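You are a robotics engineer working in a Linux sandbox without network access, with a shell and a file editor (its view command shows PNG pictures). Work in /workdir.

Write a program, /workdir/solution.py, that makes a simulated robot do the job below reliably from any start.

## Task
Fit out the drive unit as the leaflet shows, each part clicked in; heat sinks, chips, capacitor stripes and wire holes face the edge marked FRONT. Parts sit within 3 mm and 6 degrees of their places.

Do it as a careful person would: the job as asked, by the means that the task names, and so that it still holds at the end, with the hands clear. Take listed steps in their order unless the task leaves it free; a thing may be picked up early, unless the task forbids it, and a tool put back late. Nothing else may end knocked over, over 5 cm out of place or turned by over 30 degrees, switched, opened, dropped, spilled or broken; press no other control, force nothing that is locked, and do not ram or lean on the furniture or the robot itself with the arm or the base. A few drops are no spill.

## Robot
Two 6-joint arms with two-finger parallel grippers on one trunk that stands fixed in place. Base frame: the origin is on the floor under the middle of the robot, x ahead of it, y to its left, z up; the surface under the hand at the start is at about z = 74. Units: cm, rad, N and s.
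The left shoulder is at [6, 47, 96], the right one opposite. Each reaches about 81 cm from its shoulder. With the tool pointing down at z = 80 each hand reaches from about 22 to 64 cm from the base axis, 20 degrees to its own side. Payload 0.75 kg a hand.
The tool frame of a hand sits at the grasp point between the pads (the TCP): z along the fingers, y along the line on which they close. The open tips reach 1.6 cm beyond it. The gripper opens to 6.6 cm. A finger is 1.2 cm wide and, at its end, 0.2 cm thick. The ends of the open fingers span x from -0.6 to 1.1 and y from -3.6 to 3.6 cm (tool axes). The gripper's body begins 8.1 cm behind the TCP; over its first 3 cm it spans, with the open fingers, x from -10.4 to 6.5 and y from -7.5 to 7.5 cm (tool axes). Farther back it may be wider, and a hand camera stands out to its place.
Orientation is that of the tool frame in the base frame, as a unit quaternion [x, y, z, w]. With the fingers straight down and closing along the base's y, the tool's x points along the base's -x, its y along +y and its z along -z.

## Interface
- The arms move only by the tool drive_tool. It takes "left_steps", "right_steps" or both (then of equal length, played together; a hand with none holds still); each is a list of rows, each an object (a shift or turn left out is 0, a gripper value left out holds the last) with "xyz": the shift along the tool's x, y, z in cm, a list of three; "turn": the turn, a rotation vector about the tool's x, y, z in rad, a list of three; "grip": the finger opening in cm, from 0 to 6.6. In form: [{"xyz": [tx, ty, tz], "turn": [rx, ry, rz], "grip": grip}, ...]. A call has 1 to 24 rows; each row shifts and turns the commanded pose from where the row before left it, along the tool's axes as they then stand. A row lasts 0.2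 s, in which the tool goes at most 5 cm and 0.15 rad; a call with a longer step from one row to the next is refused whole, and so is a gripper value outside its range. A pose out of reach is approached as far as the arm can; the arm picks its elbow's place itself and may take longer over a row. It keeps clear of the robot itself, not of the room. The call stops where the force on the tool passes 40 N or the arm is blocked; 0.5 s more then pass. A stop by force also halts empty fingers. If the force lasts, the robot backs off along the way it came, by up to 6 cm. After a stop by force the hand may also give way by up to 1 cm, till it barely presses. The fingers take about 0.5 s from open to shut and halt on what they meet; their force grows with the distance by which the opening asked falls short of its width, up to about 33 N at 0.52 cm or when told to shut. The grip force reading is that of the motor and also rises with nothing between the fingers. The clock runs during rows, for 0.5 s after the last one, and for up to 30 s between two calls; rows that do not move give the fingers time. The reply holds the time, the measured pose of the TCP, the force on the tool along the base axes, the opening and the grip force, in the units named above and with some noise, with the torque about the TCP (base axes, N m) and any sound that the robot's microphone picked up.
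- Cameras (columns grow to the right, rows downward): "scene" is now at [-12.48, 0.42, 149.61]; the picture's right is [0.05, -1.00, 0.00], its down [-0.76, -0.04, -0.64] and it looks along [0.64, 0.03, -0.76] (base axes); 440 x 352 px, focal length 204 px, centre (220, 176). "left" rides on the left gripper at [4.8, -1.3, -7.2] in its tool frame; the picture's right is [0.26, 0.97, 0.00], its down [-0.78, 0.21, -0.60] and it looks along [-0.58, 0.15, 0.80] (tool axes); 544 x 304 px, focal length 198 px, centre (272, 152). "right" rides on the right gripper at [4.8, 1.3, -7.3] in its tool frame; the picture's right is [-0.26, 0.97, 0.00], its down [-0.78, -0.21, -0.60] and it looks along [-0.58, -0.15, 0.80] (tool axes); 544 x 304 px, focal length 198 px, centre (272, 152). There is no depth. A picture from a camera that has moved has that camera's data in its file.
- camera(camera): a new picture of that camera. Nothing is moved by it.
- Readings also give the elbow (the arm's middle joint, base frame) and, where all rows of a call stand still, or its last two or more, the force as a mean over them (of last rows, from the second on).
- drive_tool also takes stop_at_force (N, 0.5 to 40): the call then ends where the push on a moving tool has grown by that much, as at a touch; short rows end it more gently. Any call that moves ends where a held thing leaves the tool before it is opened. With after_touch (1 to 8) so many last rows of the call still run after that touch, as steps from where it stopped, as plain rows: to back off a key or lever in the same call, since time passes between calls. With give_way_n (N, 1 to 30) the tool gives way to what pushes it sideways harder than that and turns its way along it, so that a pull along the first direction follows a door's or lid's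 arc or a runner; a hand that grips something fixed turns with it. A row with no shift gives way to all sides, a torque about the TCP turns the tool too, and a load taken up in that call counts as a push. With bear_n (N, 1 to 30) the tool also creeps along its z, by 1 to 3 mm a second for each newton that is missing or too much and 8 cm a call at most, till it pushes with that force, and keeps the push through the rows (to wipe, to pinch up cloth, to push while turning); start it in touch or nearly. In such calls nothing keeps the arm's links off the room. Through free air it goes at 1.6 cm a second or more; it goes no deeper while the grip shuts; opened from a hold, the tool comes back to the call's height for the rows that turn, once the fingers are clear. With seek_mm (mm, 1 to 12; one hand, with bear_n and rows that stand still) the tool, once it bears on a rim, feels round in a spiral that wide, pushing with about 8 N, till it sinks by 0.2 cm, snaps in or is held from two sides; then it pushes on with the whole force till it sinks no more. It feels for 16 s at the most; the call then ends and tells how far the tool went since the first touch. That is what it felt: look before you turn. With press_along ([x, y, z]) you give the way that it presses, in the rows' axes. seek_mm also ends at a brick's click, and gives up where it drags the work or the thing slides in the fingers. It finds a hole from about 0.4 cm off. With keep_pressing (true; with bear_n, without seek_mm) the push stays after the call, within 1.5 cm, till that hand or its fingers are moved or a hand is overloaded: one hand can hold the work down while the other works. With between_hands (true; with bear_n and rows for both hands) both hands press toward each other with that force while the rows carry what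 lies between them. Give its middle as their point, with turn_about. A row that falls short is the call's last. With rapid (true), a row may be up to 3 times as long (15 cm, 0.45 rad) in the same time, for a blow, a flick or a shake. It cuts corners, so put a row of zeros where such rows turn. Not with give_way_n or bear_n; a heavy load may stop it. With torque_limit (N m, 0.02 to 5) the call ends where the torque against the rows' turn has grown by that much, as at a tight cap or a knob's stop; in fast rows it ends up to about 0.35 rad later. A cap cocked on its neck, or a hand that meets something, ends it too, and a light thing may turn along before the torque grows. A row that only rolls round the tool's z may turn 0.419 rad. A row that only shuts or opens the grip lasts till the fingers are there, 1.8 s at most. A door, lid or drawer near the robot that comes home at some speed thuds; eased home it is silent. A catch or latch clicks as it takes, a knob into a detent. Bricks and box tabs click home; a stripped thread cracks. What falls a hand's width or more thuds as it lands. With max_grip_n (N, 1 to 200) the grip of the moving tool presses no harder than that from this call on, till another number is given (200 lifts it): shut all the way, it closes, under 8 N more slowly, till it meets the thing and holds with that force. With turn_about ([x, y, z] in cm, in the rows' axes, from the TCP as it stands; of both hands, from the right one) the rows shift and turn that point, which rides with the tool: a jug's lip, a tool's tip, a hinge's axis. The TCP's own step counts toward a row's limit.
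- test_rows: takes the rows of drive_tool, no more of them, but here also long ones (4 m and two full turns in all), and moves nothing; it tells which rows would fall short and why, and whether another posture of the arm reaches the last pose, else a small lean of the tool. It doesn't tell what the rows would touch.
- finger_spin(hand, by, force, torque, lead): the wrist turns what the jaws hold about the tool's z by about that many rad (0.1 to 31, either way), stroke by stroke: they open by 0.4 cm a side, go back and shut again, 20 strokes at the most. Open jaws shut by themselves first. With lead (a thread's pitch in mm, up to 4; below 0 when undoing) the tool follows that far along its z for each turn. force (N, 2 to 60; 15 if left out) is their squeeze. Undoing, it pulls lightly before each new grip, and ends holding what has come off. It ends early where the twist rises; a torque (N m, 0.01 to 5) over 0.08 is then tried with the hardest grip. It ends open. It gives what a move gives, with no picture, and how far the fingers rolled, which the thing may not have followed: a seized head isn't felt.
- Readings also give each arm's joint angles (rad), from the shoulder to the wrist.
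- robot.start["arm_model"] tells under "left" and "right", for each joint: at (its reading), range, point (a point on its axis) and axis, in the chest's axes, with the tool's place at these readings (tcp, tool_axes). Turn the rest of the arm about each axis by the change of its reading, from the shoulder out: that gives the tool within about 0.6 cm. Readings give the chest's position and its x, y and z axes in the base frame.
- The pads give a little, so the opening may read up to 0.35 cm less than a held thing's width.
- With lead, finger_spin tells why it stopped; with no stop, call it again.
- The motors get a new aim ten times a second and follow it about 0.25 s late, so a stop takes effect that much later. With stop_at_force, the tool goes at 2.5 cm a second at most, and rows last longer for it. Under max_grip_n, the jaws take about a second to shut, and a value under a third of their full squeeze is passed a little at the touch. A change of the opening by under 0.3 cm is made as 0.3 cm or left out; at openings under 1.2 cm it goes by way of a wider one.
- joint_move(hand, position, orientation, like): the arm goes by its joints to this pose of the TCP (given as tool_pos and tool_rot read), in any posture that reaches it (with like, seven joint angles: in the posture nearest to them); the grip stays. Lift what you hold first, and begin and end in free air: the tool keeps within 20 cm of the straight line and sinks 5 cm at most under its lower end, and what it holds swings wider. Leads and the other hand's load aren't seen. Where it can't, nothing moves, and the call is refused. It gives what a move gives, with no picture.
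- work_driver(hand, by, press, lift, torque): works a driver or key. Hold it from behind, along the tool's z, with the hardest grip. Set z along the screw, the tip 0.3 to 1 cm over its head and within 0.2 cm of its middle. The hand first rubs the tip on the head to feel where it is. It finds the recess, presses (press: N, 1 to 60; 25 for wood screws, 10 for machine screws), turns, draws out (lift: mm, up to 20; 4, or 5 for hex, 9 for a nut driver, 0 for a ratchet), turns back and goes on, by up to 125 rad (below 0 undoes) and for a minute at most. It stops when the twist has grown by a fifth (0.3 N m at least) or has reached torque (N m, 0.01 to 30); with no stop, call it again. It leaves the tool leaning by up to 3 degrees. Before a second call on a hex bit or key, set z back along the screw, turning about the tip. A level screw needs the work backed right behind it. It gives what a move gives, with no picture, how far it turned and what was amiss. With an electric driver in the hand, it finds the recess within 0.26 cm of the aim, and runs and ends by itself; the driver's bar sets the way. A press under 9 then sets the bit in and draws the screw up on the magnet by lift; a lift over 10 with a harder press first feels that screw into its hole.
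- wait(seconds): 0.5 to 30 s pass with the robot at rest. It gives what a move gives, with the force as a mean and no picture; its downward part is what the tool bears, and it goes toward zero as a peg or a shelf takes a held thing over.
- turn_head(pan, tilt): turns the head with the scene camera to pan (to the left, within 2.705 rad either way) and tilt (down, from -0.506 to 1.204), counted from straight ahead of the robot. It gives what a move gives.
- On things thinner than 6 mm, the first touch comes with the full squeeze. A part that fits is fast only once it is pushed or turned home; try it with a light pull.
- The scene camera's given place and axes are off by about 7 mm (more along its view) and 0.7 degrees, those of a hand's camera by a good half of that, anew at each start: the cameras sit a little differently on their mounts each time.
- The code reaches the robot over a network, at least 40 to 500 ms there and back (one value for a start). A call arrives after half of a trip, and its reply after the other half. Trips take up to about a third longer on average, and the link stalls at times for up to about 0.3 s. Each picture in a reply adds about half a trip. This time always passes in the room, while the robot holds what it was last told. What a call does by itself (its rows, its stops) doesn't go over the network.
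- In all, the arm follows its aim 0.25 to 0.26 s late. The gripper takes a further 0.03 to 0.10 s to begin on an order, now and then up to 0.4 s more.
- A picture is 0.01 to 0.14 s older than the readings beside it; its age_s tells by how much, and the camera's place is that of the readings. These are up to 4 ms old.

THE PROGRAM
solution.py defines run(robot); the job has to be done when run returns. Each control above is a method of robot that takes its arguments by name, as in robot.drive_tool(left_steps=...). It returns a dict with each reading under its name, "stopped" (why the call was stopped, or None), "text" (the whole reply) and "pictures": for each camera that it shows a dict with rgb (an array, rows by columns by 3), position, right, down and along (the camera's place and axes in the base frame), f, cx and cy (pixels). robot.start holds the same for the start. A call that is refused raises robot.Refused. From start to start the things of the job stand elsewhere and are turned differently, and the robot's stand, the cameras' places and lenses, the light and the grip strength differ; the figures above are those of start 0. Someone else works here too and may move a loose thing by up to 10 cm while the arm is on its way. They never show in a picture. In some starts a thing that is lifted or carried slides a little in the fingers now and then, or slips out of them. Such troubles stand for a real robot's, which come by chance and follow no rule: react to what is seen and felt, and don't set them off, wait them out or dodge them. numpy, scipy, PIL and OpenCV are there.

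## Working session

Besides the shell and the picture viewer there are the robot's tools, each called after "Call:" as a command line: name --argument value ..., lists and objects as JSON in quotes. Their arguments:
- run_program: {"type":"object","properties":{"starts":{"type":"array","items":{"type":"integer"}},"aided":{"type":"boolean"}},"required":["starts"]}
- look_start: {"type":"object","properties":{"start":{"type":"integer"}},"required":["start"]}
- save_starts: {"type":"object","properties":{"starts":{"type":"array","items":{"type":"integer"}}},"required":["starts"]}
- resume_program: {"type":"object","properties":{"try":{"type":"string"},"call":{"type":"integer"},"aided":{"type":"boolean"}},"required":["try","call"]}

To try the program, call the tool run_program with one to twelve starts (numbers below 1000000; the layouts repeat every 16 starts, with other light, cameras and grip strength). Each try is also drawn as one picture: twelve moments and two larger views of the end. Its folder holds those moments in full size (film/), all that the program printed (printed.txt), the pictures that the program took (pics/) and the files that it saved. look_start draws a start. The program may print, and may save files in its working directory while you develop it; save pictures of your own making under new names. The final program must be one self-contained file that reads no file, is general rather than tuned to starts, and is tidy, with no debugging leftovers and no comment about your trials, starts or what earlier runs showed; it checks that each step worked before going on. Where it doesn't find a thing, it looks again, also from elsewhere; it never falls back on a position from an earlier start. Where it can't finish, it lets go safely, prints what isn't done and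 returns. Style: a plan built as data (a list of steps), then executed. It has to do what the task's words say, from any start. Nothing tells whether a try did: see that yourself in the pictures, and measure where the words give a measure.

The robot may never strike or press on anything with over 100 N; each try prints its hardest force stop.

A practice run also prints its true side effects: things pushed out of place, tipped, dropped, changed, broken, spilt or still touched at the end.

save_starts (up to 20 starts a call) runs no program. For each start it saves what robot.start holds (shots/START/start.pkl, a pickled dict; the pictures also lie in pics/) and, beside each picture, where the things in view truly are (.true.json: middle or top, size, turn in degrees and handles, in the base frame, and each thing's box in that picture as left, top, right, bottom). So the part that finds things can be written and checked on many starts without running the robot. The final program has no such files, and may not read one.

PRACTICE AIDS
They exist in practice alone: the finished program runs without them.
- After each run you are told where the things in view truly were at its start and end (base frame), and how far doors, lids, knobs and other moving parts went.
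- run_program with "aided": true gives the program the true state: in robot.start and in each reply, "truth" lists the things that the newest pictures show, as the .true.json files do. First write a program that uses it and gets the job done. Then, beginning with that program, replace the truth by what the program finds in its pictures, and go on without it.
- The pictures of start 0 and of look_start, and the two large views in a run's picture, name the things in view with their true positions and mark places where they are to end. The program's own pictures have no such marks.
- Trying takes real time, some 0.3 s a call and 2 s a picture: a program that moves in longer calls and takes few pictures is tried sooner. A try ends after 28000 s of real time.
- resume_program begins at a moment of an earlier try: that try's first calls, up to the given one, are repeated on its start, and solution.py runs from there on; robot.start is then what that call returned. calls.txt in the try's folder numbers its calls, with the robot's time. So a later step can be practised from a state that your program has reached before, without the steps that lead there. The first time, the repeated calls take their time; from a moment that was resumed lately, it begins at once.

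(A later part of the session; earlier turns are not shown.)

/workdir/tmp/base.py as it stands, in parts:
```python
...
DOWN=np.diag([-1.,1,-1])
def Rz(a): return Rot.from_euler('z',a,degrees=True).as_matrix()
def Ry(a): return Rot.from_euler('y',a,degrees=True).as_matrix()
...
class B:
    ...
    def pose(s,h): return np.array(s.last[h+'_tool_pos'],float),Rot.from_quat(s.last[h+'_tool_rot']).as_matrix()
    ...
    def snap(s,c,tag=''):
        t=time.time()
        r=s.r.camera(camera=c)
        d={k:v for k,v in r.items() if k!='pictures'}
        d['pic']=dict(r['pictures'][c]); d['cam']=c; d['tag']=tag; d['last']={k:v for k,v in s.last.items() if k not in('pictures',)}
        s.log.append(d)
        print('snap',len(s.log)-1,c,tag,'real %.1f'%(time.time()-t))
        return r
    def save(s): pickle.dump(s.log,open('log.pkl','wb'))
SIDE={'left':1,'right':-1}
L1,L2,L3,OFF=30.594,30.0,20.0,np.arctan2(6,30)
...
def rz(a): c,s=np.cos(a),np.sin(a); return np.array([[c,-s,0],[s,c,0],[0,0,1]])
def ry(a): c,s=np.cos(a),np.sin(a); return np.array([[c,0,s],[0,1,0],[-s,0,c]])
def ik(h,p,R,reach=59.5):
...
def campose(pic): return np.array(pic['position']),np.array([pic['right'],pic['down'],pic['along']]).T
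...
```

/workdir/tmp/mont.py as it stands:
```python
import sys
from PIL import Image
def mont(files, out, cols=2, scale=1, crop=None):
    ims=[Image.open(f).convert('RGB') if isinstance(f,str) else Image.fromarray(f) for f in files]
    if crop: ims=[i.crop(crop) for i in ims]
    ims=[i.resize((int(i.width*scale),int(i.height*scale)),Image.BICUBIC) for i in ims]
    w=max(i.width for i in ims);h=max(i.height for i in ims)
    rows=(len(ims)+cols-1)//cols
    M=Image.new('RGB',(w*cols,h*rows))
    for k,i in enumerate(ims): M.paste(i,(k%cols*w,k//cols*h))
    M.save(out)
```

View /workdir/tmp/a.png

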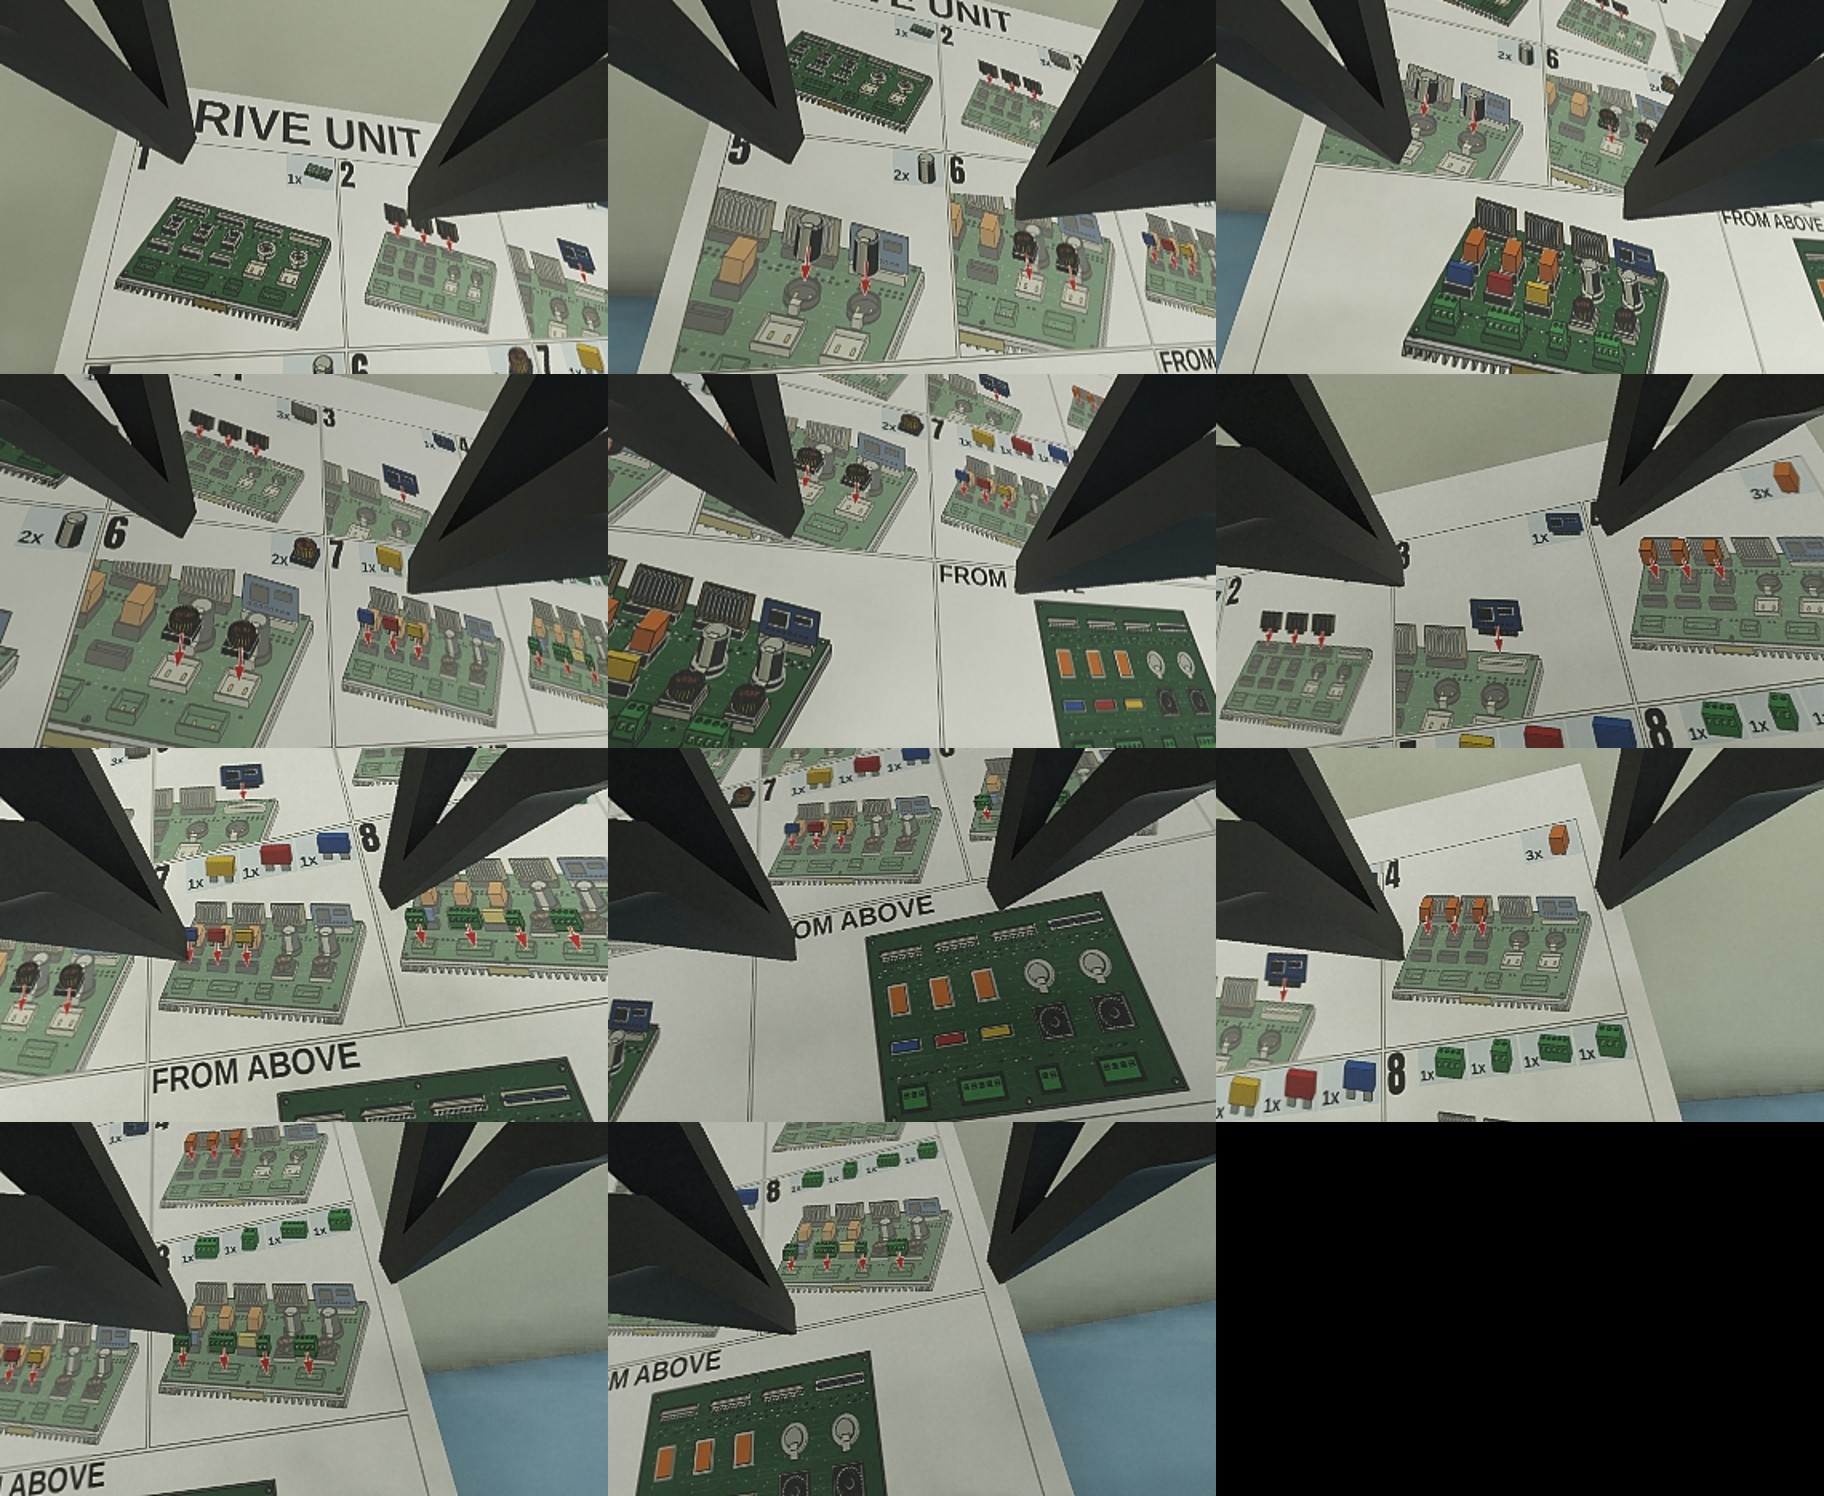

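```bash
cd /workdir
cat >> tmp/base.py <<'E'
def fk(h,q):
    q=np.array(q,float); q[[0,3,5]]*=-SIDE[h]
    A=rz(q[0]);F=A@ry(q[1]+q[2]);R=F@rz(q[3])@ry(q[4])@rz(q[5])
    return np.array([6,47*SIDE[h],96])+L1*(A@ry(q[1]+OFF))[:,2]+L2*F[:,2]+L3*R[:,2],R
def jmove(s,h,p,R,grip=None,quiet=True,**k):
    p=np.array(p,float)
    q0=ik(h,*s.cmd[h],reach=60.5);q1=ik(h,p,R)
    if q1 is None: print('no ik',p);return None
    n=1
    while True:
        P=[fk(h,q0+(q1-q0)*i/n) for i in range(n+1)]
        rows=[dict(xyz=(a[1].T@(b[0]-a[0])).tolist(),turn=Rot.from_matrix(a[1].T@b[1]).as_rotvec().tolist()) for a,b in zip(P,P[1:])]
        if all(np.linalg.norm(r['xyz'])<4 and np.linalg.norm(r['turn'])<.145 for r in rows):break
        n+=1
    if grip is not None: rows[0]['grip']=grip
    for i in range(0,len(rows),24):
        s.last=s.r.drive_tool(**{h+'_steps':rows[i:i+24]},**k)
        if s.last['stopped']: print('STOP',s.last['stopped'])
    s.cmd[h]=(p,R);q,Q=s.pose(h)
    if not quiet or np.linalg.norm(q-p)>2.5: print(h,'t',s.last['time'],'to',p.round(2),'err',(q-p).round(2),np.degrees(Rot.from_matrix(Q@R.T).as_rotvec()).round(2),'F',s.last[h+'_contact_force'],s.last['stopped'],extra(s.last))
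    return s.last
def extra(r): return [l for l in r['text'].split('\n') if not l.startswith(('time','left_','right_','chest','head','left joints','right joints'))]
B.jmove=jmove
E
cat tmp/base.py > solution.py; cat >> solution.py <<'E'
def run(robot):
    b=B(robot); rng=np.random.default_rng(1)
    t=time.process_time(); a=np.random.rand(2000,600).astype('f'); [np.where(a>.5,a/(a+1),0).max(1) for i in range(20)]; print('cpu',time.process_time()-t)
    import os; print(os.getcwd(),os.cpu_count(),time.time())
    bd=[t for t in robot.start['truth'] if t['name']=='drive unit'][0]; c=np.array(bd['centre']); print(bd)
    b.jmove('right',[25,-42,100],DOWN)
    for h in SIDE:
        out=[]
        while len(out)<30:
            az=rng.uniform(0,360)
            R=Rz(az)@Ry(rng.uniform(0,40))@Rz(rng.uniform(0,360))@DOWN
            p=c+Rz(bd['yaw'])@[rng.uniform(-12,12),rng.uniform(-8,8),0]-R[:,2]*rng.uniform(5,16)
            q=ik(h,p,R)
            if q is None or p[2]<82 or p[0]<26 or q[4]<.4 or (p-20*R[:,2])[0]<20 or (p-20*R[:,2])[0]>50 or abs(q[5])>2.8: continue
            if min((p+R@[x,y,-8.1])[2] for x in(-10.4,6.5) for y in(-7.5,7.5))<85: continue
            out.append((q[5],p,R))
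        out.sort(key=lambda o:o[0])
        for i,(_,p,R) in enumerate(out):
            p0,R0=b.cmd[h]
            if i==0: b.jmove(h,p+[0,0,8],R)
            b.jmove(h,p,R,grip=[0,6.6,0,3,0,1.5,0,4.5][i%8]); b.last=robot.wait(seconds=.5); b.snap(h,'board'); b.log[-1]['cmd']=b.cmd[h]
        b.jmove(h,p+[0,0,8],R)
        b.jmove(h,[25,SIDE[h]*42,100],DOWN)
    b.save()
    print(time.time())
E
sed -i "s/        print('snap',len.*//" solution.py tmp/base.py
```

```text
(no output)
```

Call:
run_program --starts '[15,1,12,5]' --aided true

```text
start 15: the program ran to its end; ended at 185 s after 186 calls; force stops 0; side effects: none; picture: runs/005_start15/film.png
truly, at the start (base frame, cm): drive unit middle [39.0, -5.0, 76.0], turned -90.0 degrees; power card middle [47.5, 32.0, 77.0], turned -90.0 degrees; power card middle [47.5, 25.0, 77.0], turned -90.0 degrees; power card middle [47.5, 18.0, 77.0], turned -90.0 degrees; control card middle [42.0, 22.0, 77.0], turned -90.0 degrees; relay middle [53.9, 11.1, 75.8], turned -36.0 degrees; relay middle [45.4, 45.5, 75.8], turned -34.0 degrees; relay middle [27.5, 12.3, 75.8], turned -136.0 degrees; capacitor middle [53.8, -21.7, 76.0], turned 103.0 degrees; capacitor middle [29.7, -34.7, 76.0], turned -83.0 degrees; choke middle [41.2, -49.5, 75.2], turned -139.0 degrees; choke middle [55.9, -30.9, 75.2], turned -18.0 degrees; blue fuse middle [55.0, 6.0, 74.4], turned 94.0 degrees; red fuse middle [47.2, 38.2, 74.7], turned 71.0 degrees; yellow fuse middle [25.7, 0.6, 74.4], turned -142.0 degrees; five-way terminal block middle [56.1, -13.8, 75.3], turned -62.0 degrees
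truly, at the end (base frame, cm): drive unit middle [39.0, -5.0, 76.0], turned -90.0 degrees; power card middle [47.5, 32.0, 77.0], turned -90.0 degrees; power card middle [47.5, 25.0, 77.0], turned -90.0 degrees; power card middle [47.5, 18.0, 77.0], turned -90.0 degrees; control card middle [42.0, 22.0, 77.0], turned -90.0 degrees; relay middle [53.9, 11.1, 75.8], turned -36.0 degrees; relay middle [45.4, 45.5, 75.8], turned -34.0 degrees; relay middle [27.5, 12.3, 75.8], turned -136.0 degrees; capacitor middle [53.8, -21.7, 76.0], turned 103.0 degrees; capacitor middle [29.7, -34.7, 76.0], turned -83.0 degrees; choke middle [41.2, -49.5, 75.2], turned -139.0 degrees; choke middle [55.9, -30.9, 75.2], turned -18.0 degrees; blue fuse middle [55.0, 6.0, 74.4], turned 94.0 degrees; yellow fuse middle [25.7, 0.6, 74.4], turned -142.0 degrees; three-way terminal block middle [20.4, -5.3, 75.3], turned -68.0 degrees; five-way terminal block middle [56.1, -13.8, 75.3], turned -62.0 degrees
cpu 0.16138125199999998
/workdir/runs/005_start15 2 1798101018.6095304
{'name': 'drive unit', 'centre': [39.0, -5.0, 76.0], 'size': [28.0, 19.4, 3.9], 'yaw': -90.0, 'tilt': 0, 'foot_top_z': [74.0, 77.9]}
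no ik [4.47592598e+01 7.11935966e-03 9.90307139e+01]
no ik [41.49298271  1.56174544 95.16577628]
1798101212.3479743

start 1: the program ran to its end; ended at 181 s after 189 calls; force stops 0; side effects: none; picture: runs/005_start1/film.png
truly, at the start (base frame, cm): drive unit middle [43.0, -2.7, 76.0], turned 3.0 degrees; power card middle [47.5, 32.0, 77.0], turned -90.0 degrees; power card middle [47.5, 25.0, 77.0], turned -90.0 degrees; power card middle [47.5, 18.0, 77.0], turned -90.0 degrees; control card middle [42.0, 22.0, 77.0], turned -90.0 degrees; relay middle [57.1, 20.9, 75.8], turned 76.0 degrees; relay middle [24.1, -2.4, 75.8], turned -76.0 degrees; relay middle [60.3, 16.2, 75.8], turned -83.0 degrees; capacitor middle [54.9, -20.5, 76.0], turned -159.0 degrees; capacitor middle [54.9, -30.4, 76.0], turned 100.0 degrees; choke middle [27.9, -17.0, 75.2], turned 44.0 degrees; choke middle [27.6, -33.1, 75.2], turned 169.0 degrees; blue fuse middle [53.2, 15.5, 74.4], turned 99.0 degrees; red fuse middle [24.0, 42.8, 74.4], turned -87.0 degrees; yellow fuse middle [40.5, 12.5, 74.5], turned 2.0 degrees; three-way terminal block middle [32.8, -32.1, 75.3], turned -137.0 degrees
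truly, at the end (base frame, cm): drive unit middle [43.0, -2.7, 76.0], turned 3.0 degrees; power card middle [47.5, 32.0, 77.0], turned -90.0 degrees; power card middle [47.5, 25.0, 77.0], turned -90.0 degrees; power card middle [47.5, 18.0, 77.0], turned -90.0 degrees; control card middle [42.0, 22.0, 77.0], turned -90.0 degrees; relay middle [57.1, 20.9, 75.8], turned 76.0 degrees; relay middle [24.1, -2.4, 75.8], turned -76.0 degrees; relay middle [60.3, 16.2, 75.8], turned -83.0 degrees; capacitor middle [54.9, -20.5, 76.0], turned -159.0 degrees; capacitor middle [54.9, -30.4, 76.0], turned 100.0 degrees; choke middle [27.9, -17.0, 75.2], turned 44.0 degrees; choke middle [27.6, -33.1, 75.2], turned 169.0 degrees; blue fuse middle [53.2, 15.5, 74.4], turned 99.0 degrees; red fuse middle [24.0, 42.8, 74.4], turned -87.0 degrees; yellow fuse middle [40.5, 12.5, 74.5], turned 2.0 degrees; three-way terminal block middle [32.8, -32.1, 75.3], turned -137.0 degrees
cpu 0.16909045599999994
/workdir/runs/005_start1 2 1798101020.3332925
{'name': 'drive unit', 'centre': [43.0, -2.7, 76.0], 'size': [28.0, 19.4, 3.9], 'yaw': 3.0, 'tilt': 0, 'foot_top_z': [74.0, 77.9]}
1798101209.626761

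start 12: the program ran to its end; ended at 224 s after 188 calls; force stops 0; side effects: none; picture: runs/005_start12/film.png
truly, at the start (base frame, cm): drive unit middle [44.1, -5.0, 76.0], turned -90.0 degrees; power card middle [52.5, 32.0, 77.0], turned -90.0 degrees; power card middle [52.5, 25.0, 77.0], turned -90.0 degrees; power card middle [52.5, 18.0, 77.0], turned -90.0 degrees; control card middle [47.0, 22.0, 77.0], turned -90.0 degrees; relay middle [46.8, 39.1, 75.4], turned -159.0 degrees; relay middle [30.9, 26.2, 75.8], turned 123.0 degrees; relay middle [57.8, -1.2, 75.8], turned 21.0 degrees; capacitor middle [34.8, -25.4, 76.0], turned 11.0 degrees; capacitor middle [43.6, -35.6, 76.0], turned -5.0 degrees; choke middle [63.3, -28.0, 75.2], turned 24.0 degrees; choke middle [56.6, -35.6, 75.2], turned -25.0 degrees; red fuse middle [60.1, 33.0, 74.4], turned 24.0 degrees; yellow fuse middle [29.8, 8.4, 74.4], turned 159.0 degrees; three-way terminal block middle [62.7, -36.3, 75.3], turned 101.0 degrees; five-way terminal block middle [42.0, -25.2, 75.3], turned 3.0 degrees
truly, at the end (base frame, cm): drive unit middle [44.1, -5.0, 76.0], turned -90.0 degrees; power card middle [52.5, 32.0, 77.0], turned -90.0 degrees; power card middle [52.5, 25.0, 77.0], turned -90.0 degrees; power card middle [52.5, 18.0, 77.0], turned -90.0 degrees; control card middle [47.0, 22.0, 77.0], turned -90.0 degrees; relay middle [46.8, 39.1, 75.4], turned -159.0 degrees; relay middle [30.9, 26.2, 75.8], turned 123.0 degrees; relay middle [57.8, -1.2, 75.8], turned 21.0 degrees; capacitor middle [34.8, -25.4, 76.0], turned 11.0 degrees; capacitor middle [43.6, -35.6, 76.0], turned -5.0 degrees; choke middle [63.3, -28.0, 75.2], turned 24.0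 degrees; choke middle [56.6, -35.6, 75.2], turned -25.0 degrees; yellow fuse middle [29.8, 8.4, 74.4], turned 159.0 degrees; three-way terminal block middle [62.7, -36.3, 75.3], turned 101.0 degrees; five-way terminal block middle [42.0, -25.2, 75.3], turned 3.0 degrees; four-way terminal block middle [47.9, -40.3, 75.3], turned 140.0 degrees
cpu 0.17296739699999997
/workdir/runs/005_start12 2 1798101017.4393966
{'name': 'drive unit', 'centre': [44.1, -5.0, 76.0], 'size': [28.0, 19.4, 3.9], 'yaw': -90.0, 'tilt': 0, 'foot_top_z': [74.0, 77.9]}
1798101235.5709162

start 5: the program ran to its end; ended at 210 s after 187 calls; force stops 0; side effects: none; picture: runs/005_start5/film.png
truly, at the start (base frame, cm): drive unit middle [45.3, -4.8, 76.0], turned -90.0 degrees; power card middle [52.5, 32.0, 77.0], turned -90.0 degrees; power card middle [52.5, 25.0, 77.0], turned -90.0 degrees; power card middle [52.5, 18.0, 77.0], turned -90.0 degrees; control card middle [47.0, 22.0, 77.0], turned -90.0 degrees; relay middle [60.1, 12.5, 75.8], turned 99.0 degrees; relay middle [60.9, -8.3, 75.8], turned 100.0 degrees; relay middle [37.8, 11.4, 75.4], turned 1.0 degrees; capacitor middle [49.3, -25.3, 76.0], turned -153.0 degrees; capacitor middle [44.7, -44.5, 76.0], turned -95.0 degrees; choke middle [27.2, -6.1, 75.2], turned -158.0 degrees; choke middle [41.7, -27.4, 75.2], turned 94.0 degrees; blue fuse middle [58.8, 22.5, 74.4], turned -7.0 degrees; red fuse middle [49.1, 44.2, 74.4], turned -48.0 degrees; yellow fuse middle [66.4, 26.5, 74.4], turned -20.0 degrees; three-way terminal block middle [53.3, -32.9, 75.3], turned 142.0 degrees
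truly, at the end (base frame, cm): drive unit middle [45.3, -4.8, 76.0], turned -90.0 degrees; power card middle [52.5, 32.0, 77.0], turned -90.0 degrees; power card middle [52.5, 25.0, 77.0], turned -90.0 degrees; power card middle [52.5, 18.0, 77.0], turned -90.0 degrees; control card middle [47.0, 22.0, 77.0], turned -90.0 degrees; relay middle [60.1, 12.5, 75.8], turned 99.0 degrees; relay middle [60.9, -8.3, 75.8], turned 100.0 degrees; relay middle [37.8, 11.4, 75.4], turned 1.0 degrees; capacitor middle [49.3, -25.3, 76.0], turned -153.0 degrees; capacitor middle [44.7, -44.5, 76.0], turned -95.0 degrees; choke middle [27.2, -6.1, 75.2], turned -158.0 degrees; choke middle [41.7, -27.4, 75.2], turned 94.0 degrees; blue fuse middle [58.8, 22.5, 74.4], turned -7.0 degrees; red fuse middle [49.1, 44.2, 74.4], turned -48.0 degrees; yellow fuse middle [66.4, 26.5, 74.4], turned -20.0 degrees; three-way terminal block middle [53.3, -32.9, 75.3], turned 142.0 degrees
cpu 0.187594763
/workdir/runs/005_start5 2 1798101018.2674723
{'name': 'drive unit', 'centre': [45.3, -4.8, 76.0], 'size': [28.0, 19.4, 3.9], 'yaw': -90.0, 'tilt': 0, 'foot_top_z': [74.0, 77.9]}
1798101230.8328173
```

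```bash
cd /workdir; ls runs
```

```text
002_start0
003_start0
004_start7
005_start1
005_start12
005_start15
005_start5
```

```bash
cd /workdir; python3 -c "
import sys,pickle; sys.path.insert(0,'tmp')
from mont import *
ims=[]
for s,ii in ((15,(2,9,40)),(1,(6,21,45)),(12,(4,35,50)),(5,(10,33,56))):
    L=pickle.load(open(f'runs/005_start{s}/log.pkl','rb'))
    ims+=[L[i]['pic']['rgb'] for i in ii]
mont(ims,'tmp/a.png',3,1.1)"
```

```text
(no output)
```

View /workdir/tmp/a.png

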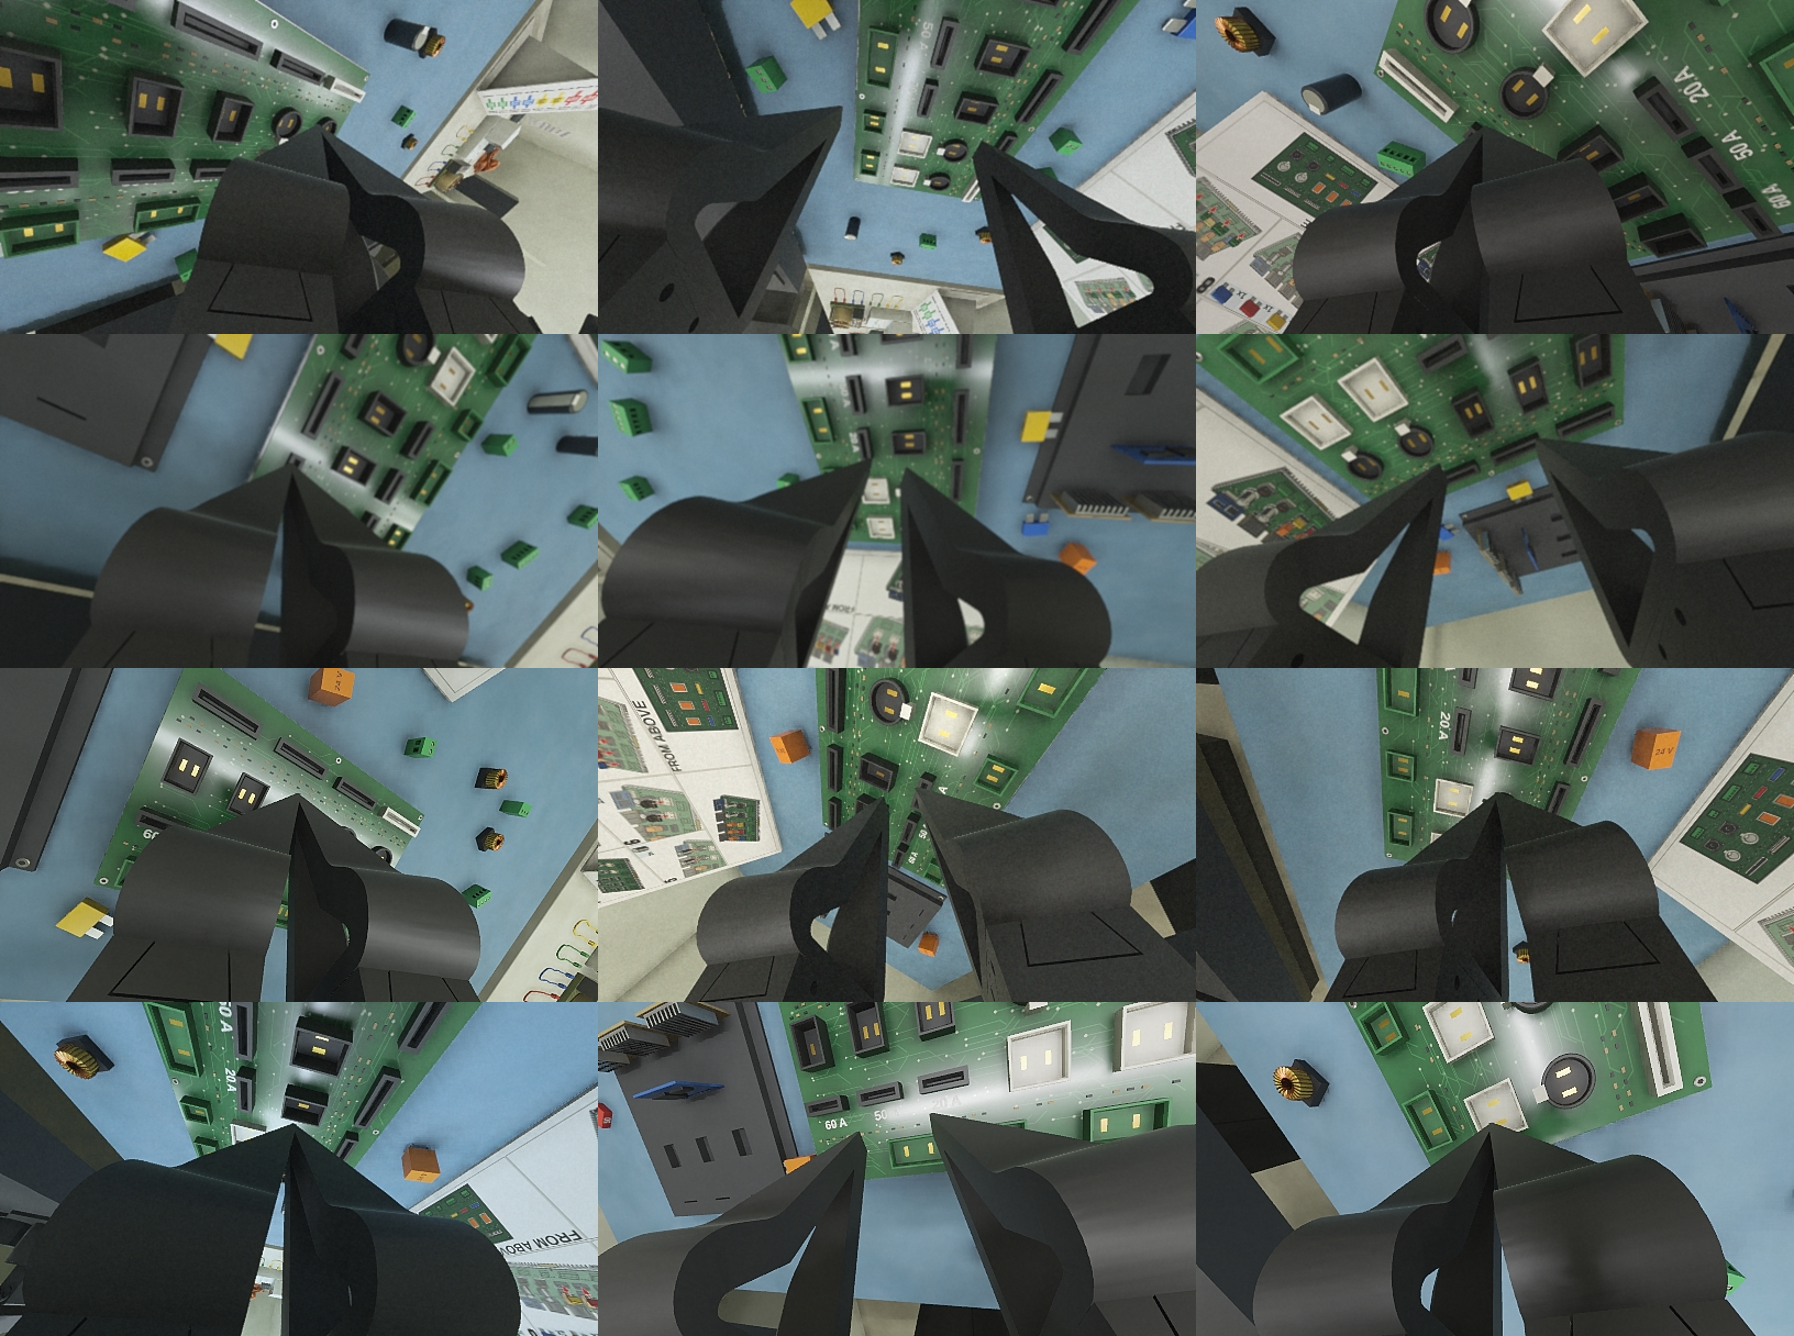

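```bash
cd /workdir; cat > tmp/ortho.py <<'E'
import sys,pickle; sys.path.insert(0,'tmp')
from base import *
def ortho(pic,c,C,z,S=40,W=(-16,16,-11.5,11.5)):
    xs=np.arange(W[0],W[1],1/S);ys=np.arange(W[3],W[2],-1/S)
    X,Y=np.meshgrid(xs,ys);P=(np.stack([X,Y,np.full_like(X,z)],-1)-c)@C
    u=P[...,0]/P[...,2]*pic['f']+pic['cx']-.5;v=P[...,1]/P[...,2]*pic['f']+pic['cy']-.5
    u[P[...,2]<=0]=-9
    return cv2.remap(pic['rgb'],u.astype('f'),v.astype('f'),cv2.INTER_CUBIC)
def grid(im,S=40,W=(-16,16,-11.5,11.5),step=2):
    im=im.copy()
    for x in range(int(np.ceil(W[0]/step))*step,int(W[1]),step):
        cv2.putText(im,str(x),(int((x-W[0])*S),12),0,.45,(255,255,0),1)
        for y in range(int(np.ceil(W[2]/step))*step,int(W[3])+1,step):
            cv2.drawMarker(im,(int((x-W[0])*S),int((W[3]-y)*S)),(255,0,255),cv2.MARKER_CROSS,7)
            cv2.putText(im,str(y),(0,int((W[3]-y)*S)),0,.45,(255,255,0),1)
    return im
def inboard(l):
    bd=[t for t in l['truth'] if t['name']=='drive unit'][0]
    Rb=Rz(bd['yaw']);o=np.array(bd['centre'])*[1,1,0]+[0,0,74]
    c,C=campose(l['pic']); return Rb.T@(c-o),Rb.T@C
if __name__=='__main__':
    from mont import *
    L=pickle.load(open('runs/005_start15/log.pkl','rb'))
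    sc=[]
    for l in L:
        c,C=inboard(l);o=ortho(l['pic'],c,C,2.3,5,(-14,14,-9.7,9.7)).astype(int)
        sc.append(((o[...,1]>o[...,0]+10)&(o[...,1]>o[...,2]+10)).mean())
    ii=np.argsort(sc)[::-1][:4];print(ii)
    for i in ii:print(inboard(L[i])[0])
    mont([grid(ortho(L[i]['pic'],*inboard(L[i]),2.3,28),28) for i in ii],'tmp/a.png',2)
E
python3 tmp/ortho.py
```

```text
[ 3  9 31 41]
[-23.19  -0.77  14.02]
[-11.71  -5.29  21.92]
[19.78 -2.23 15.94]
[-3.09 -9.63 23.15]
```

View /workdir/tmp/a.png

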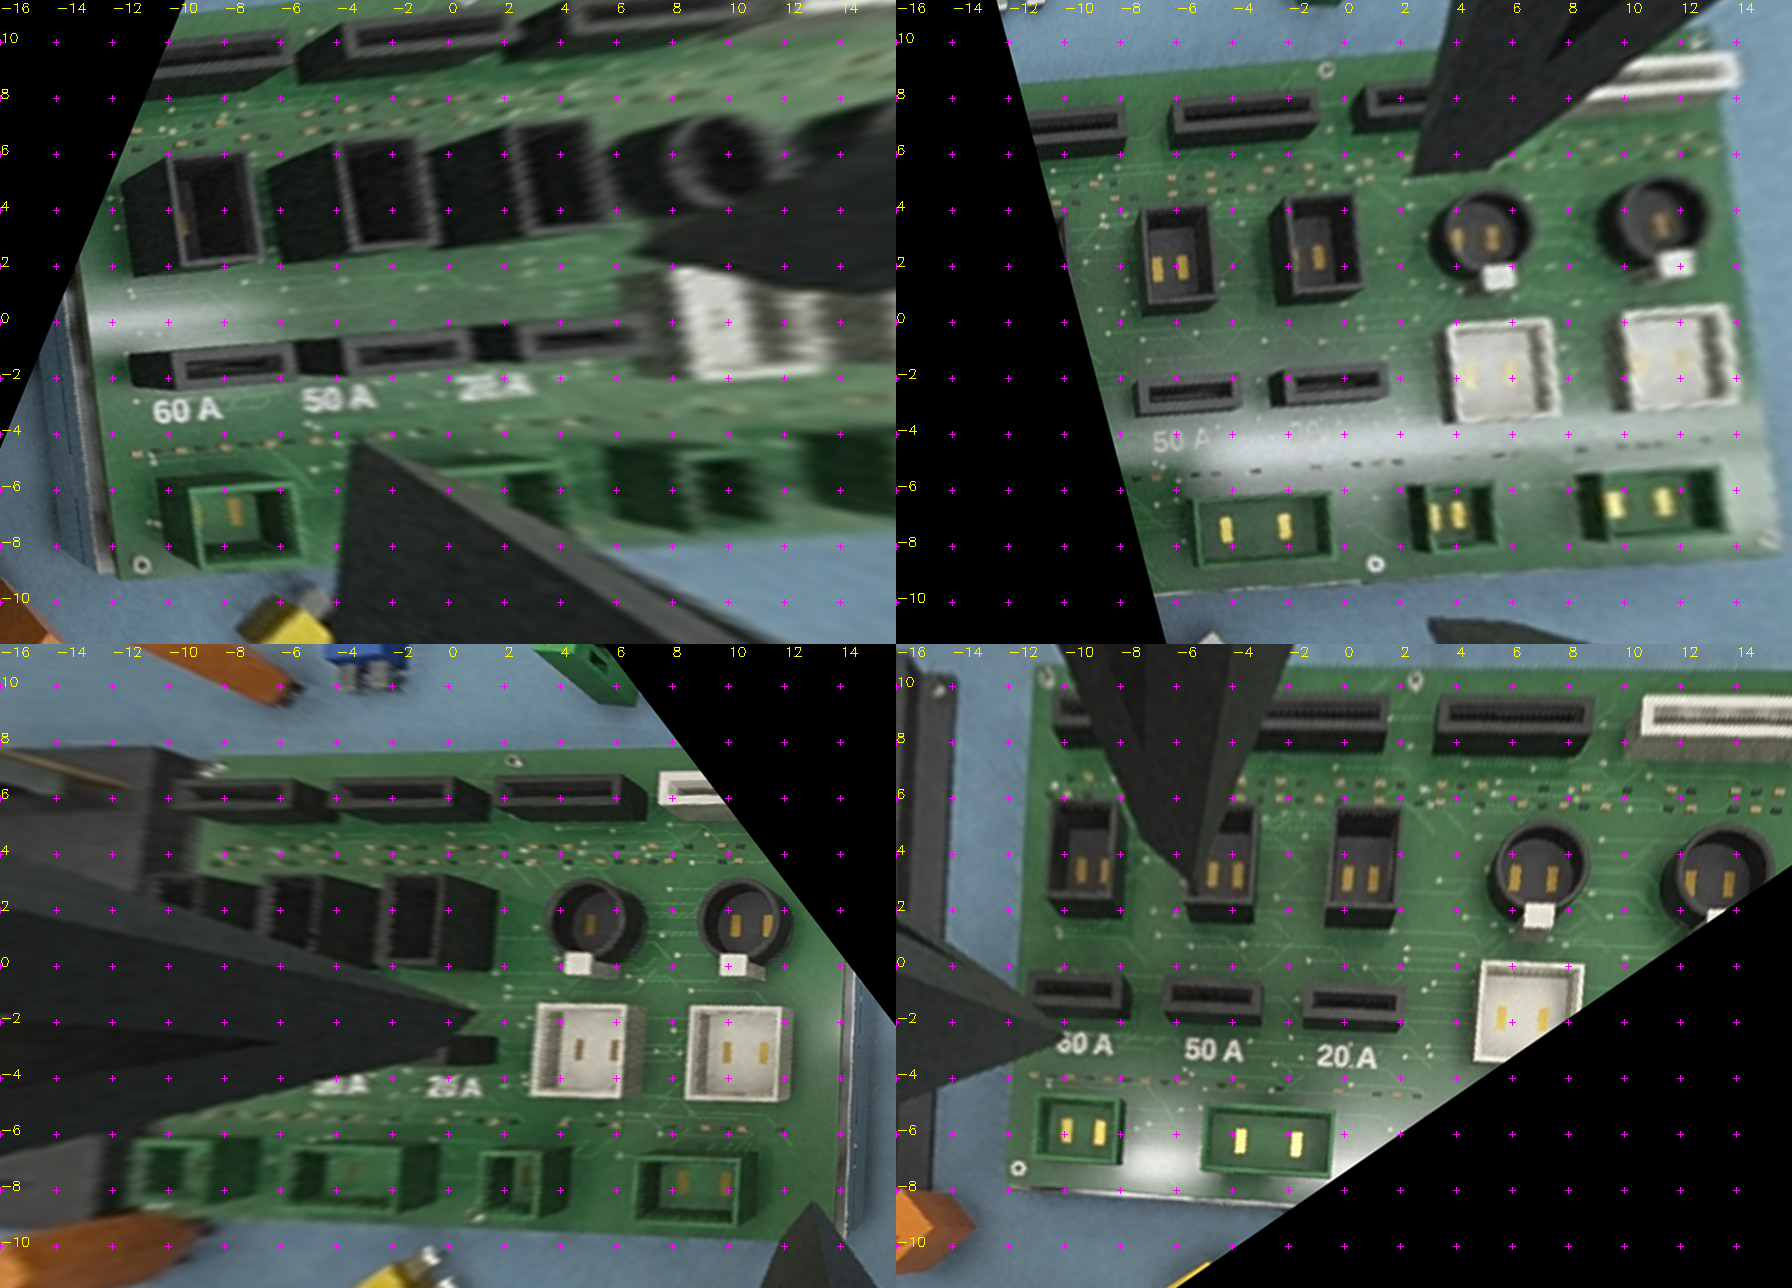

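```bash
cd /workdir; cat tmp/base.py > solution.py; cat >> solution.py <<'E'
def run(robot):
    b=B(robot); rng=np.random.default_rng(2)
    T={}
    def upd(r):
        for t in r.get('truth',[]): T[(t['name'],round(t['centre'][0]),round(t['centre'][1]))]=t
    upd(robot.start)
    def shot(h,tag,t=None):
        upd(b.snap(h,tag)); b.log[-1]['cmd']=dict(b.cmd); b.log[-1]['thing']=t
    # look at the right gripper with the left camera
    b.jmove('left',[30,25,95],DOWN)
    b.jmove('right',[36,-8,90],DOWN)
    b.jmove('left',[36,5,102],Rz(-90)@Ry(-70)@DOWN,grip=0); shot('left','grip')
    for a,g in((45,3),(90,3),(135,0),(180,3),(-90,3)):
        b.jmove('right',[36,-8,90],Rz(a)@DOWN,grip=g); shot('left','grip'); shot('scene','grip')
    b.jmove('left',[30,25,95],DOWN)
    b.jmove('right',[30,-30,95],DOWN);shot('right','x')
    for h in SIDE:
        for g in (0,1,2,3,4,5,6.6):
            b.jmove(h,[30,SIDE[h]*42,82],Rz(-SIDE[h]*90)@DOWN,grip=g); b.last=robot.wait(seconds=.5); shot(h,'finger')
        b.jmove(h,[25,SIDE[h]*30,95],DOWN); shot(h,'x')
        b.jmove(h,[25,SIDE[h]*42,100],DOWN)
    seen=set()
    for t in list(T.values()):
        if t['name']=='drive unit' or (t['name'],t['tilt']>45) in seen: continue
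        c=np.array(t['centre']); h='left' if c[1]>0 else 'right'
        if np.hypot(c[0]-6,abs(c[1])-47)>52: continue
        seen.add((t['name'],t['tilt']>45))
        out=[]
        for it in range(3000):
            if len(out)>=8:break
            R=Rz(45*len(out)+rng.uniform(-1,1)*(10+it/20))@Ry(rng.uniform(-35,10))@DOWN
            p=c-R[:,2]*rng.uniform(3,7)-R[:,0]*1.5
            q=ik(h,p,R)
            if q is None or p[2]<t['foot_top_z'][1]+3.2 or (h=='left' and p[2]<80) or q[4]<.4 or (p-20*R[:,2])[0]<22 or abs(q[5])>2.9 or ik(h,p+[0,0,7],R) is None: continue
            out.append((q[5],p,R))
        out.sort(key=lambda o:o[0])
        for i,(_,p,R) in enumerate(out):
            b.jmove(h,p+[0,0,7 if i==0 else 4],R,grip=0)
            b.jmove(h,p,R); shot(h,t['name'],t)
            b.jmove(h,p+[0,0,4],R)
        if out: b.jmove(h,p+[0,0,7],R)
        b.jmove(h,[30,SIDE[h]*35,95],DOWN)
    b.save()
E
```

```text
(no output)
```

Call:
run_program --starts '[13,7]' --aided true

```text
start 13: the program ran to its end; ended at 464 s after 346 calls; force stops 0; side effects: none; picture: runs/006_start13/film.png
truly, at the start (base frame, cm): drive unit middle [50.9, -1.0, 76.0], turned -88.0 degrees; power card middle [57.5, 37.0, 77.0], turned -90.0 degrees; power card middle [57.5, 30.0, 77.0], turned -90.0 degrees; power card middle [57.5, 23.0, 77.0], turned -90.0 degrees; control card middle [52.0, 27.0, 77.0], turned -90.0 degrees; relay middle [64.5, 39.3, 75.8], turned -55.0 degrees; relay middle [45.0, 15.4, 75.4], turned 149.0 degrees; relay middle [35.9, 12.4, 75.8], turned -170.0 degrees; capacitor middle [51.7, -19.5, 76.0], turned 113.0 degrees; capacitor middle [56.3, -29.2, 76.0], turned -40.0 degrees; choke middle [38.6, -19.2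, 75.2], turned 109.0 degrees; choke middle [47.2, -26.3, 75.2], turned -67.0 degrees; blue fuse middle [32.2, 44.3, 74.4], turned 154.0 degrees; red fuse middle [34.9, 30.0, 74.4], turned -175.0 degrees; yellow fuse middle [30.5, 22.9, 74.4], turned 41.0 degrees; three-way terminal block middle [63.3, -37.6, 75.3], turned -97.0 degrees
truly, at the end (base frame, cm): drive unit middle [50.9, -1.0, 76.0], turned -88.0 degrees; power card middle [57.5, 37.0, 77.0], turned -90.0 degrees; power card middle [57.5, 30.0, 77.0], turned -90.0 degrees; power card middle [57.5, 23.0, 77.0], turned -90.0 degrees; control card middle [52.0, 27.0, 77.0], turned -90.0 degrees; relay middle [45.0, 15.4, 75.4], turned 149.0 degrees; relay middle [35.9, 12.4, 75.8], turned -170.0 degrees; capacitor middle [51.7, -19.5, 76.0], turned 113.0 degrees; capacitor middle [56.3, -29.2, 76.0], turned -40.0 degrees; choke middle [38.6, -19.2, 75.2], turned 109.0 degrees; choke middle [47.2, -26.3, 75.2], turned -67.0 degrees; blue fuse middle [32.2, 44.3, 74.4], turned 154.0 degrees; red fuse middle [34.9, 30.0, 74.4], turned -175.0 degrees; yellow fuse middle [30.5, 22.9, 74.4], turned 41.0 degrees; three-way terminal block middle [63.3, -37.6, 75.3], turned -97.0 degrees; five-way terminal block middle [33.5, -5.2, 75.3], turned -68.0 degrees
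 -15.26] F [10.9, 8.0, -2.9] None ['stops so far: 1']
right t 434.1 to [34.29 -5.85 80.4 ] err [ 6.77 -6.64  1.72] [ -8.45  10.93 -16.08] F [3.2, 2.4, 1.3] None ['stops so far: 1']
right t 435.5 to [34.29 -5.85 84.4 ] err [ 6.92 -6.53 -0.41] [ -9.74  12.62 -16.13] F [-2.6, -1.5, -4.7] None ['stops so far: 1']
right t 437.7 to [33.5  -5.61 85.22] err [ 7.53 -6.22  0.11] [ -9.59  12.37 -16.1 ] F [9.6, 8.2, -2.0] None ['stops so far: 1']
right t 438.6 to [33.5  -5.61 81.22] err [ 6.95 -6.22  2.06] [ -8.46  10.92 -16.4 ] F [4.4, 1.5, 3.1] None ['stops so far: 1']
right t 440.0 to [33.5  -5.61 85.22] err [ 7.06 -6.11 -0.27] [ -9.84  12.29 -16.19] F [-1.7, -1.3, -3.2] None ['stops so far: 1']
right t 442.4 to [34.86 -4.11 85.44] err [ 7.88 -6.44  1.13] [ -7.85  11.14 -16.02] F [-11.5, -11.3, -1.1] None ['stops so far: 1']
right t 443.6 to [34.86 -4.11 81.44] err [ 7.16 -6.96  1.25] [ -8.3   10.98 -16.71] F [4.7, 4.1, 1.2] None ['stops so far: 1']
right t 445.1 to [34.86 -4.11 85.44] err [ 7.6  -6.64  0.31] [ -8.66  11.34 -16.23] F [-10.1, -8.3, -1.6] None ['stops so far: 1']
right t 447.1 to [33.09 -5.22 85.92] err [ 7.73 -6.06 -0.15] [ -9.93  12.55 -15.93] F [8.8, 9.9, -1.1] None ['stops so far: 1']
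right t 448.3 to [33.09 -5.22 81.92] err [ 7.06 -6.61  0.93] [ -9.15  11.54 -16.28] F [5.6, 6.4, -0.6] None ['stops so far: 1']
right t 449.8 to [33.09 -5.22 85.92] err [ 7.43 -6.34 -0.68] [-10.33  12.19 -16.34] F [-0.9, -1.5, -4.7] None ['stops so far: 1']
right t 452.2 to [34.21 -6.13 83.84] err [ 7.   -6.36  1.6 ] [ -8.26  10.95 -15.57] F [-10.0, -10.0, -1.3] None ['stops so far: 1']
right t 453.4 to [34.21 -6.13 79.84] err [ 6.59 -6.79  2.19] [ -7.95  10.79 -15.98] F [3.1, 2.4, 2.9] None ['stops so far: 1']
right t 455.0 to [34.21 -6.13 83.84] err [ 6.91 -6.45  0.82] [ -8.99  11.56 -15.98] F [-6.0, -6.4, -2.2] None ['stops so far: 1']
right t 456.8 to [33.49 -6.88 84.17] err [ 6.87 -6.2   0.28] [ -9.79  12.   -15.39] F [9.8, 9.8, -1.3] None ['stops so far: 1']
right t 458.0 to [33.49 -6.88 80.17] err [ 6.48 -6.58  1.78] [ -8.56  10.95 -16.45] F [4.5, 2.5, 0.9] None ['stops so far: 1']
right t 459.6 to [33.49 -6.88 84.17] err [ 6.75 -6.28  0.24] [ -9.78  12.17 -16.03] F [-3.6, -2.7, -3.3] None ['stops so far: 1']
right t 460.6 to [33.49 -6.88 87.17] err [ 7.38 -5.85 -0.15] [-10.03  12.43 -16.04] F [-2.5, -1.9, -4.3] None ['stops so far: 1']
right t 463.6 to [ 30. -35.  95.] err [ 2.54 -1.92  6.5 ] [ -8.18  11.41 -16.72] F [6.8, 2.7, 1.4] None ['stops so far: 1']

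start 7: the program ran to its end; ended at 751 s after 481 calls; force stops 0; side effects: none; picture: runs/006_start7/film.png
truly, at the start (base frame, cm): drive unit middle [29.7, -4.5, 76.0], turned -89.0 degrees; power card middle [42.5, 32.0, 77.0], turned -90.0 degrees; power card middle [42.5, 25.0, 77.0], turned -90.0 degrees; power card middle [42.5, 18.0, 77.0], turned -90.0 degrees; control card middle [37.0, 22.0, 77.0], turned -90.0 degrees; relay middle [57.8, 29.5, 75.8], turned 146.0 degrees; relay middle [51.9, 13.2, 75.8], turned -78.0 degrees; relay middle [34.2, 39.0, 74.9], turned 112.0 degrees; capacitor middle [37.3, -22.8, 76.0], turned 173.0 degrees; capacitor middle [40.2, -34.0, 76.0], turned 142.0 degrees; choke middle [46.1, -30.4, 75.2], turned 112.0 degrees; choke middle [46.5, -4.6, 75.2], turned 63.0 degrees; blue fuse middle [36.4, 45.4, 74.4], turned 102.0 degrees; red fuse middle [50.0, 25.3, 74.4], turned -114.0 degrees; yellow fuse middle [28.2, 12.9, 74.8], turned -83.0 degrees; three-way terminal block middle [43.0, -23.5, 75.3], turned 179.0 degrees
truly, at the end (base frame, cm): drive unit middle [29.7, -4.5, 76.0], turned -89.0 degrees; power card middle [42.5, 32.0, 77.0], turned -90.0 degrees; power card middle [42.5, 25.0, 77.0], turned -90.0 degrees; power card middle [42.5, 18.0, 77.0], turned -90.0 degrees; control card middle [37.0, 22.0, 77.0], turned -90.0 degrees; relay middle [57.8, 29.5, 75.8], turned 146.0 degrees; relay middle [34.2, 39.0, 74.9], turned 112.0 degrees; capacitor middle [37.3, -22.8, 76.0], turned 173.0 degrees; capacitor middle [40.2, -34.0, 76.0], turned 142.0 degrees; choke middle [46.1, -30.4, 75.2], turned 112.0 degrees; choke middle [46.5, -4.6, 75.2], turned 63.0 degrees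; yellow fuse middle [28.2, 12.9, 74.8], turned -83.0 degrees; three-way terminal block middle [43.0, -23.5, 75.3], turned 179.0 degrees; five-way terminal block middle [31.8, -35.9, 75.3], turned -143.0 degrees; two-way terminal block middle [27.6, -28.2, 75.3], turned 101.0 degrees; four-way terminal block middle [26.9, -22.8, 75.3], turned -165.0 degrees
```

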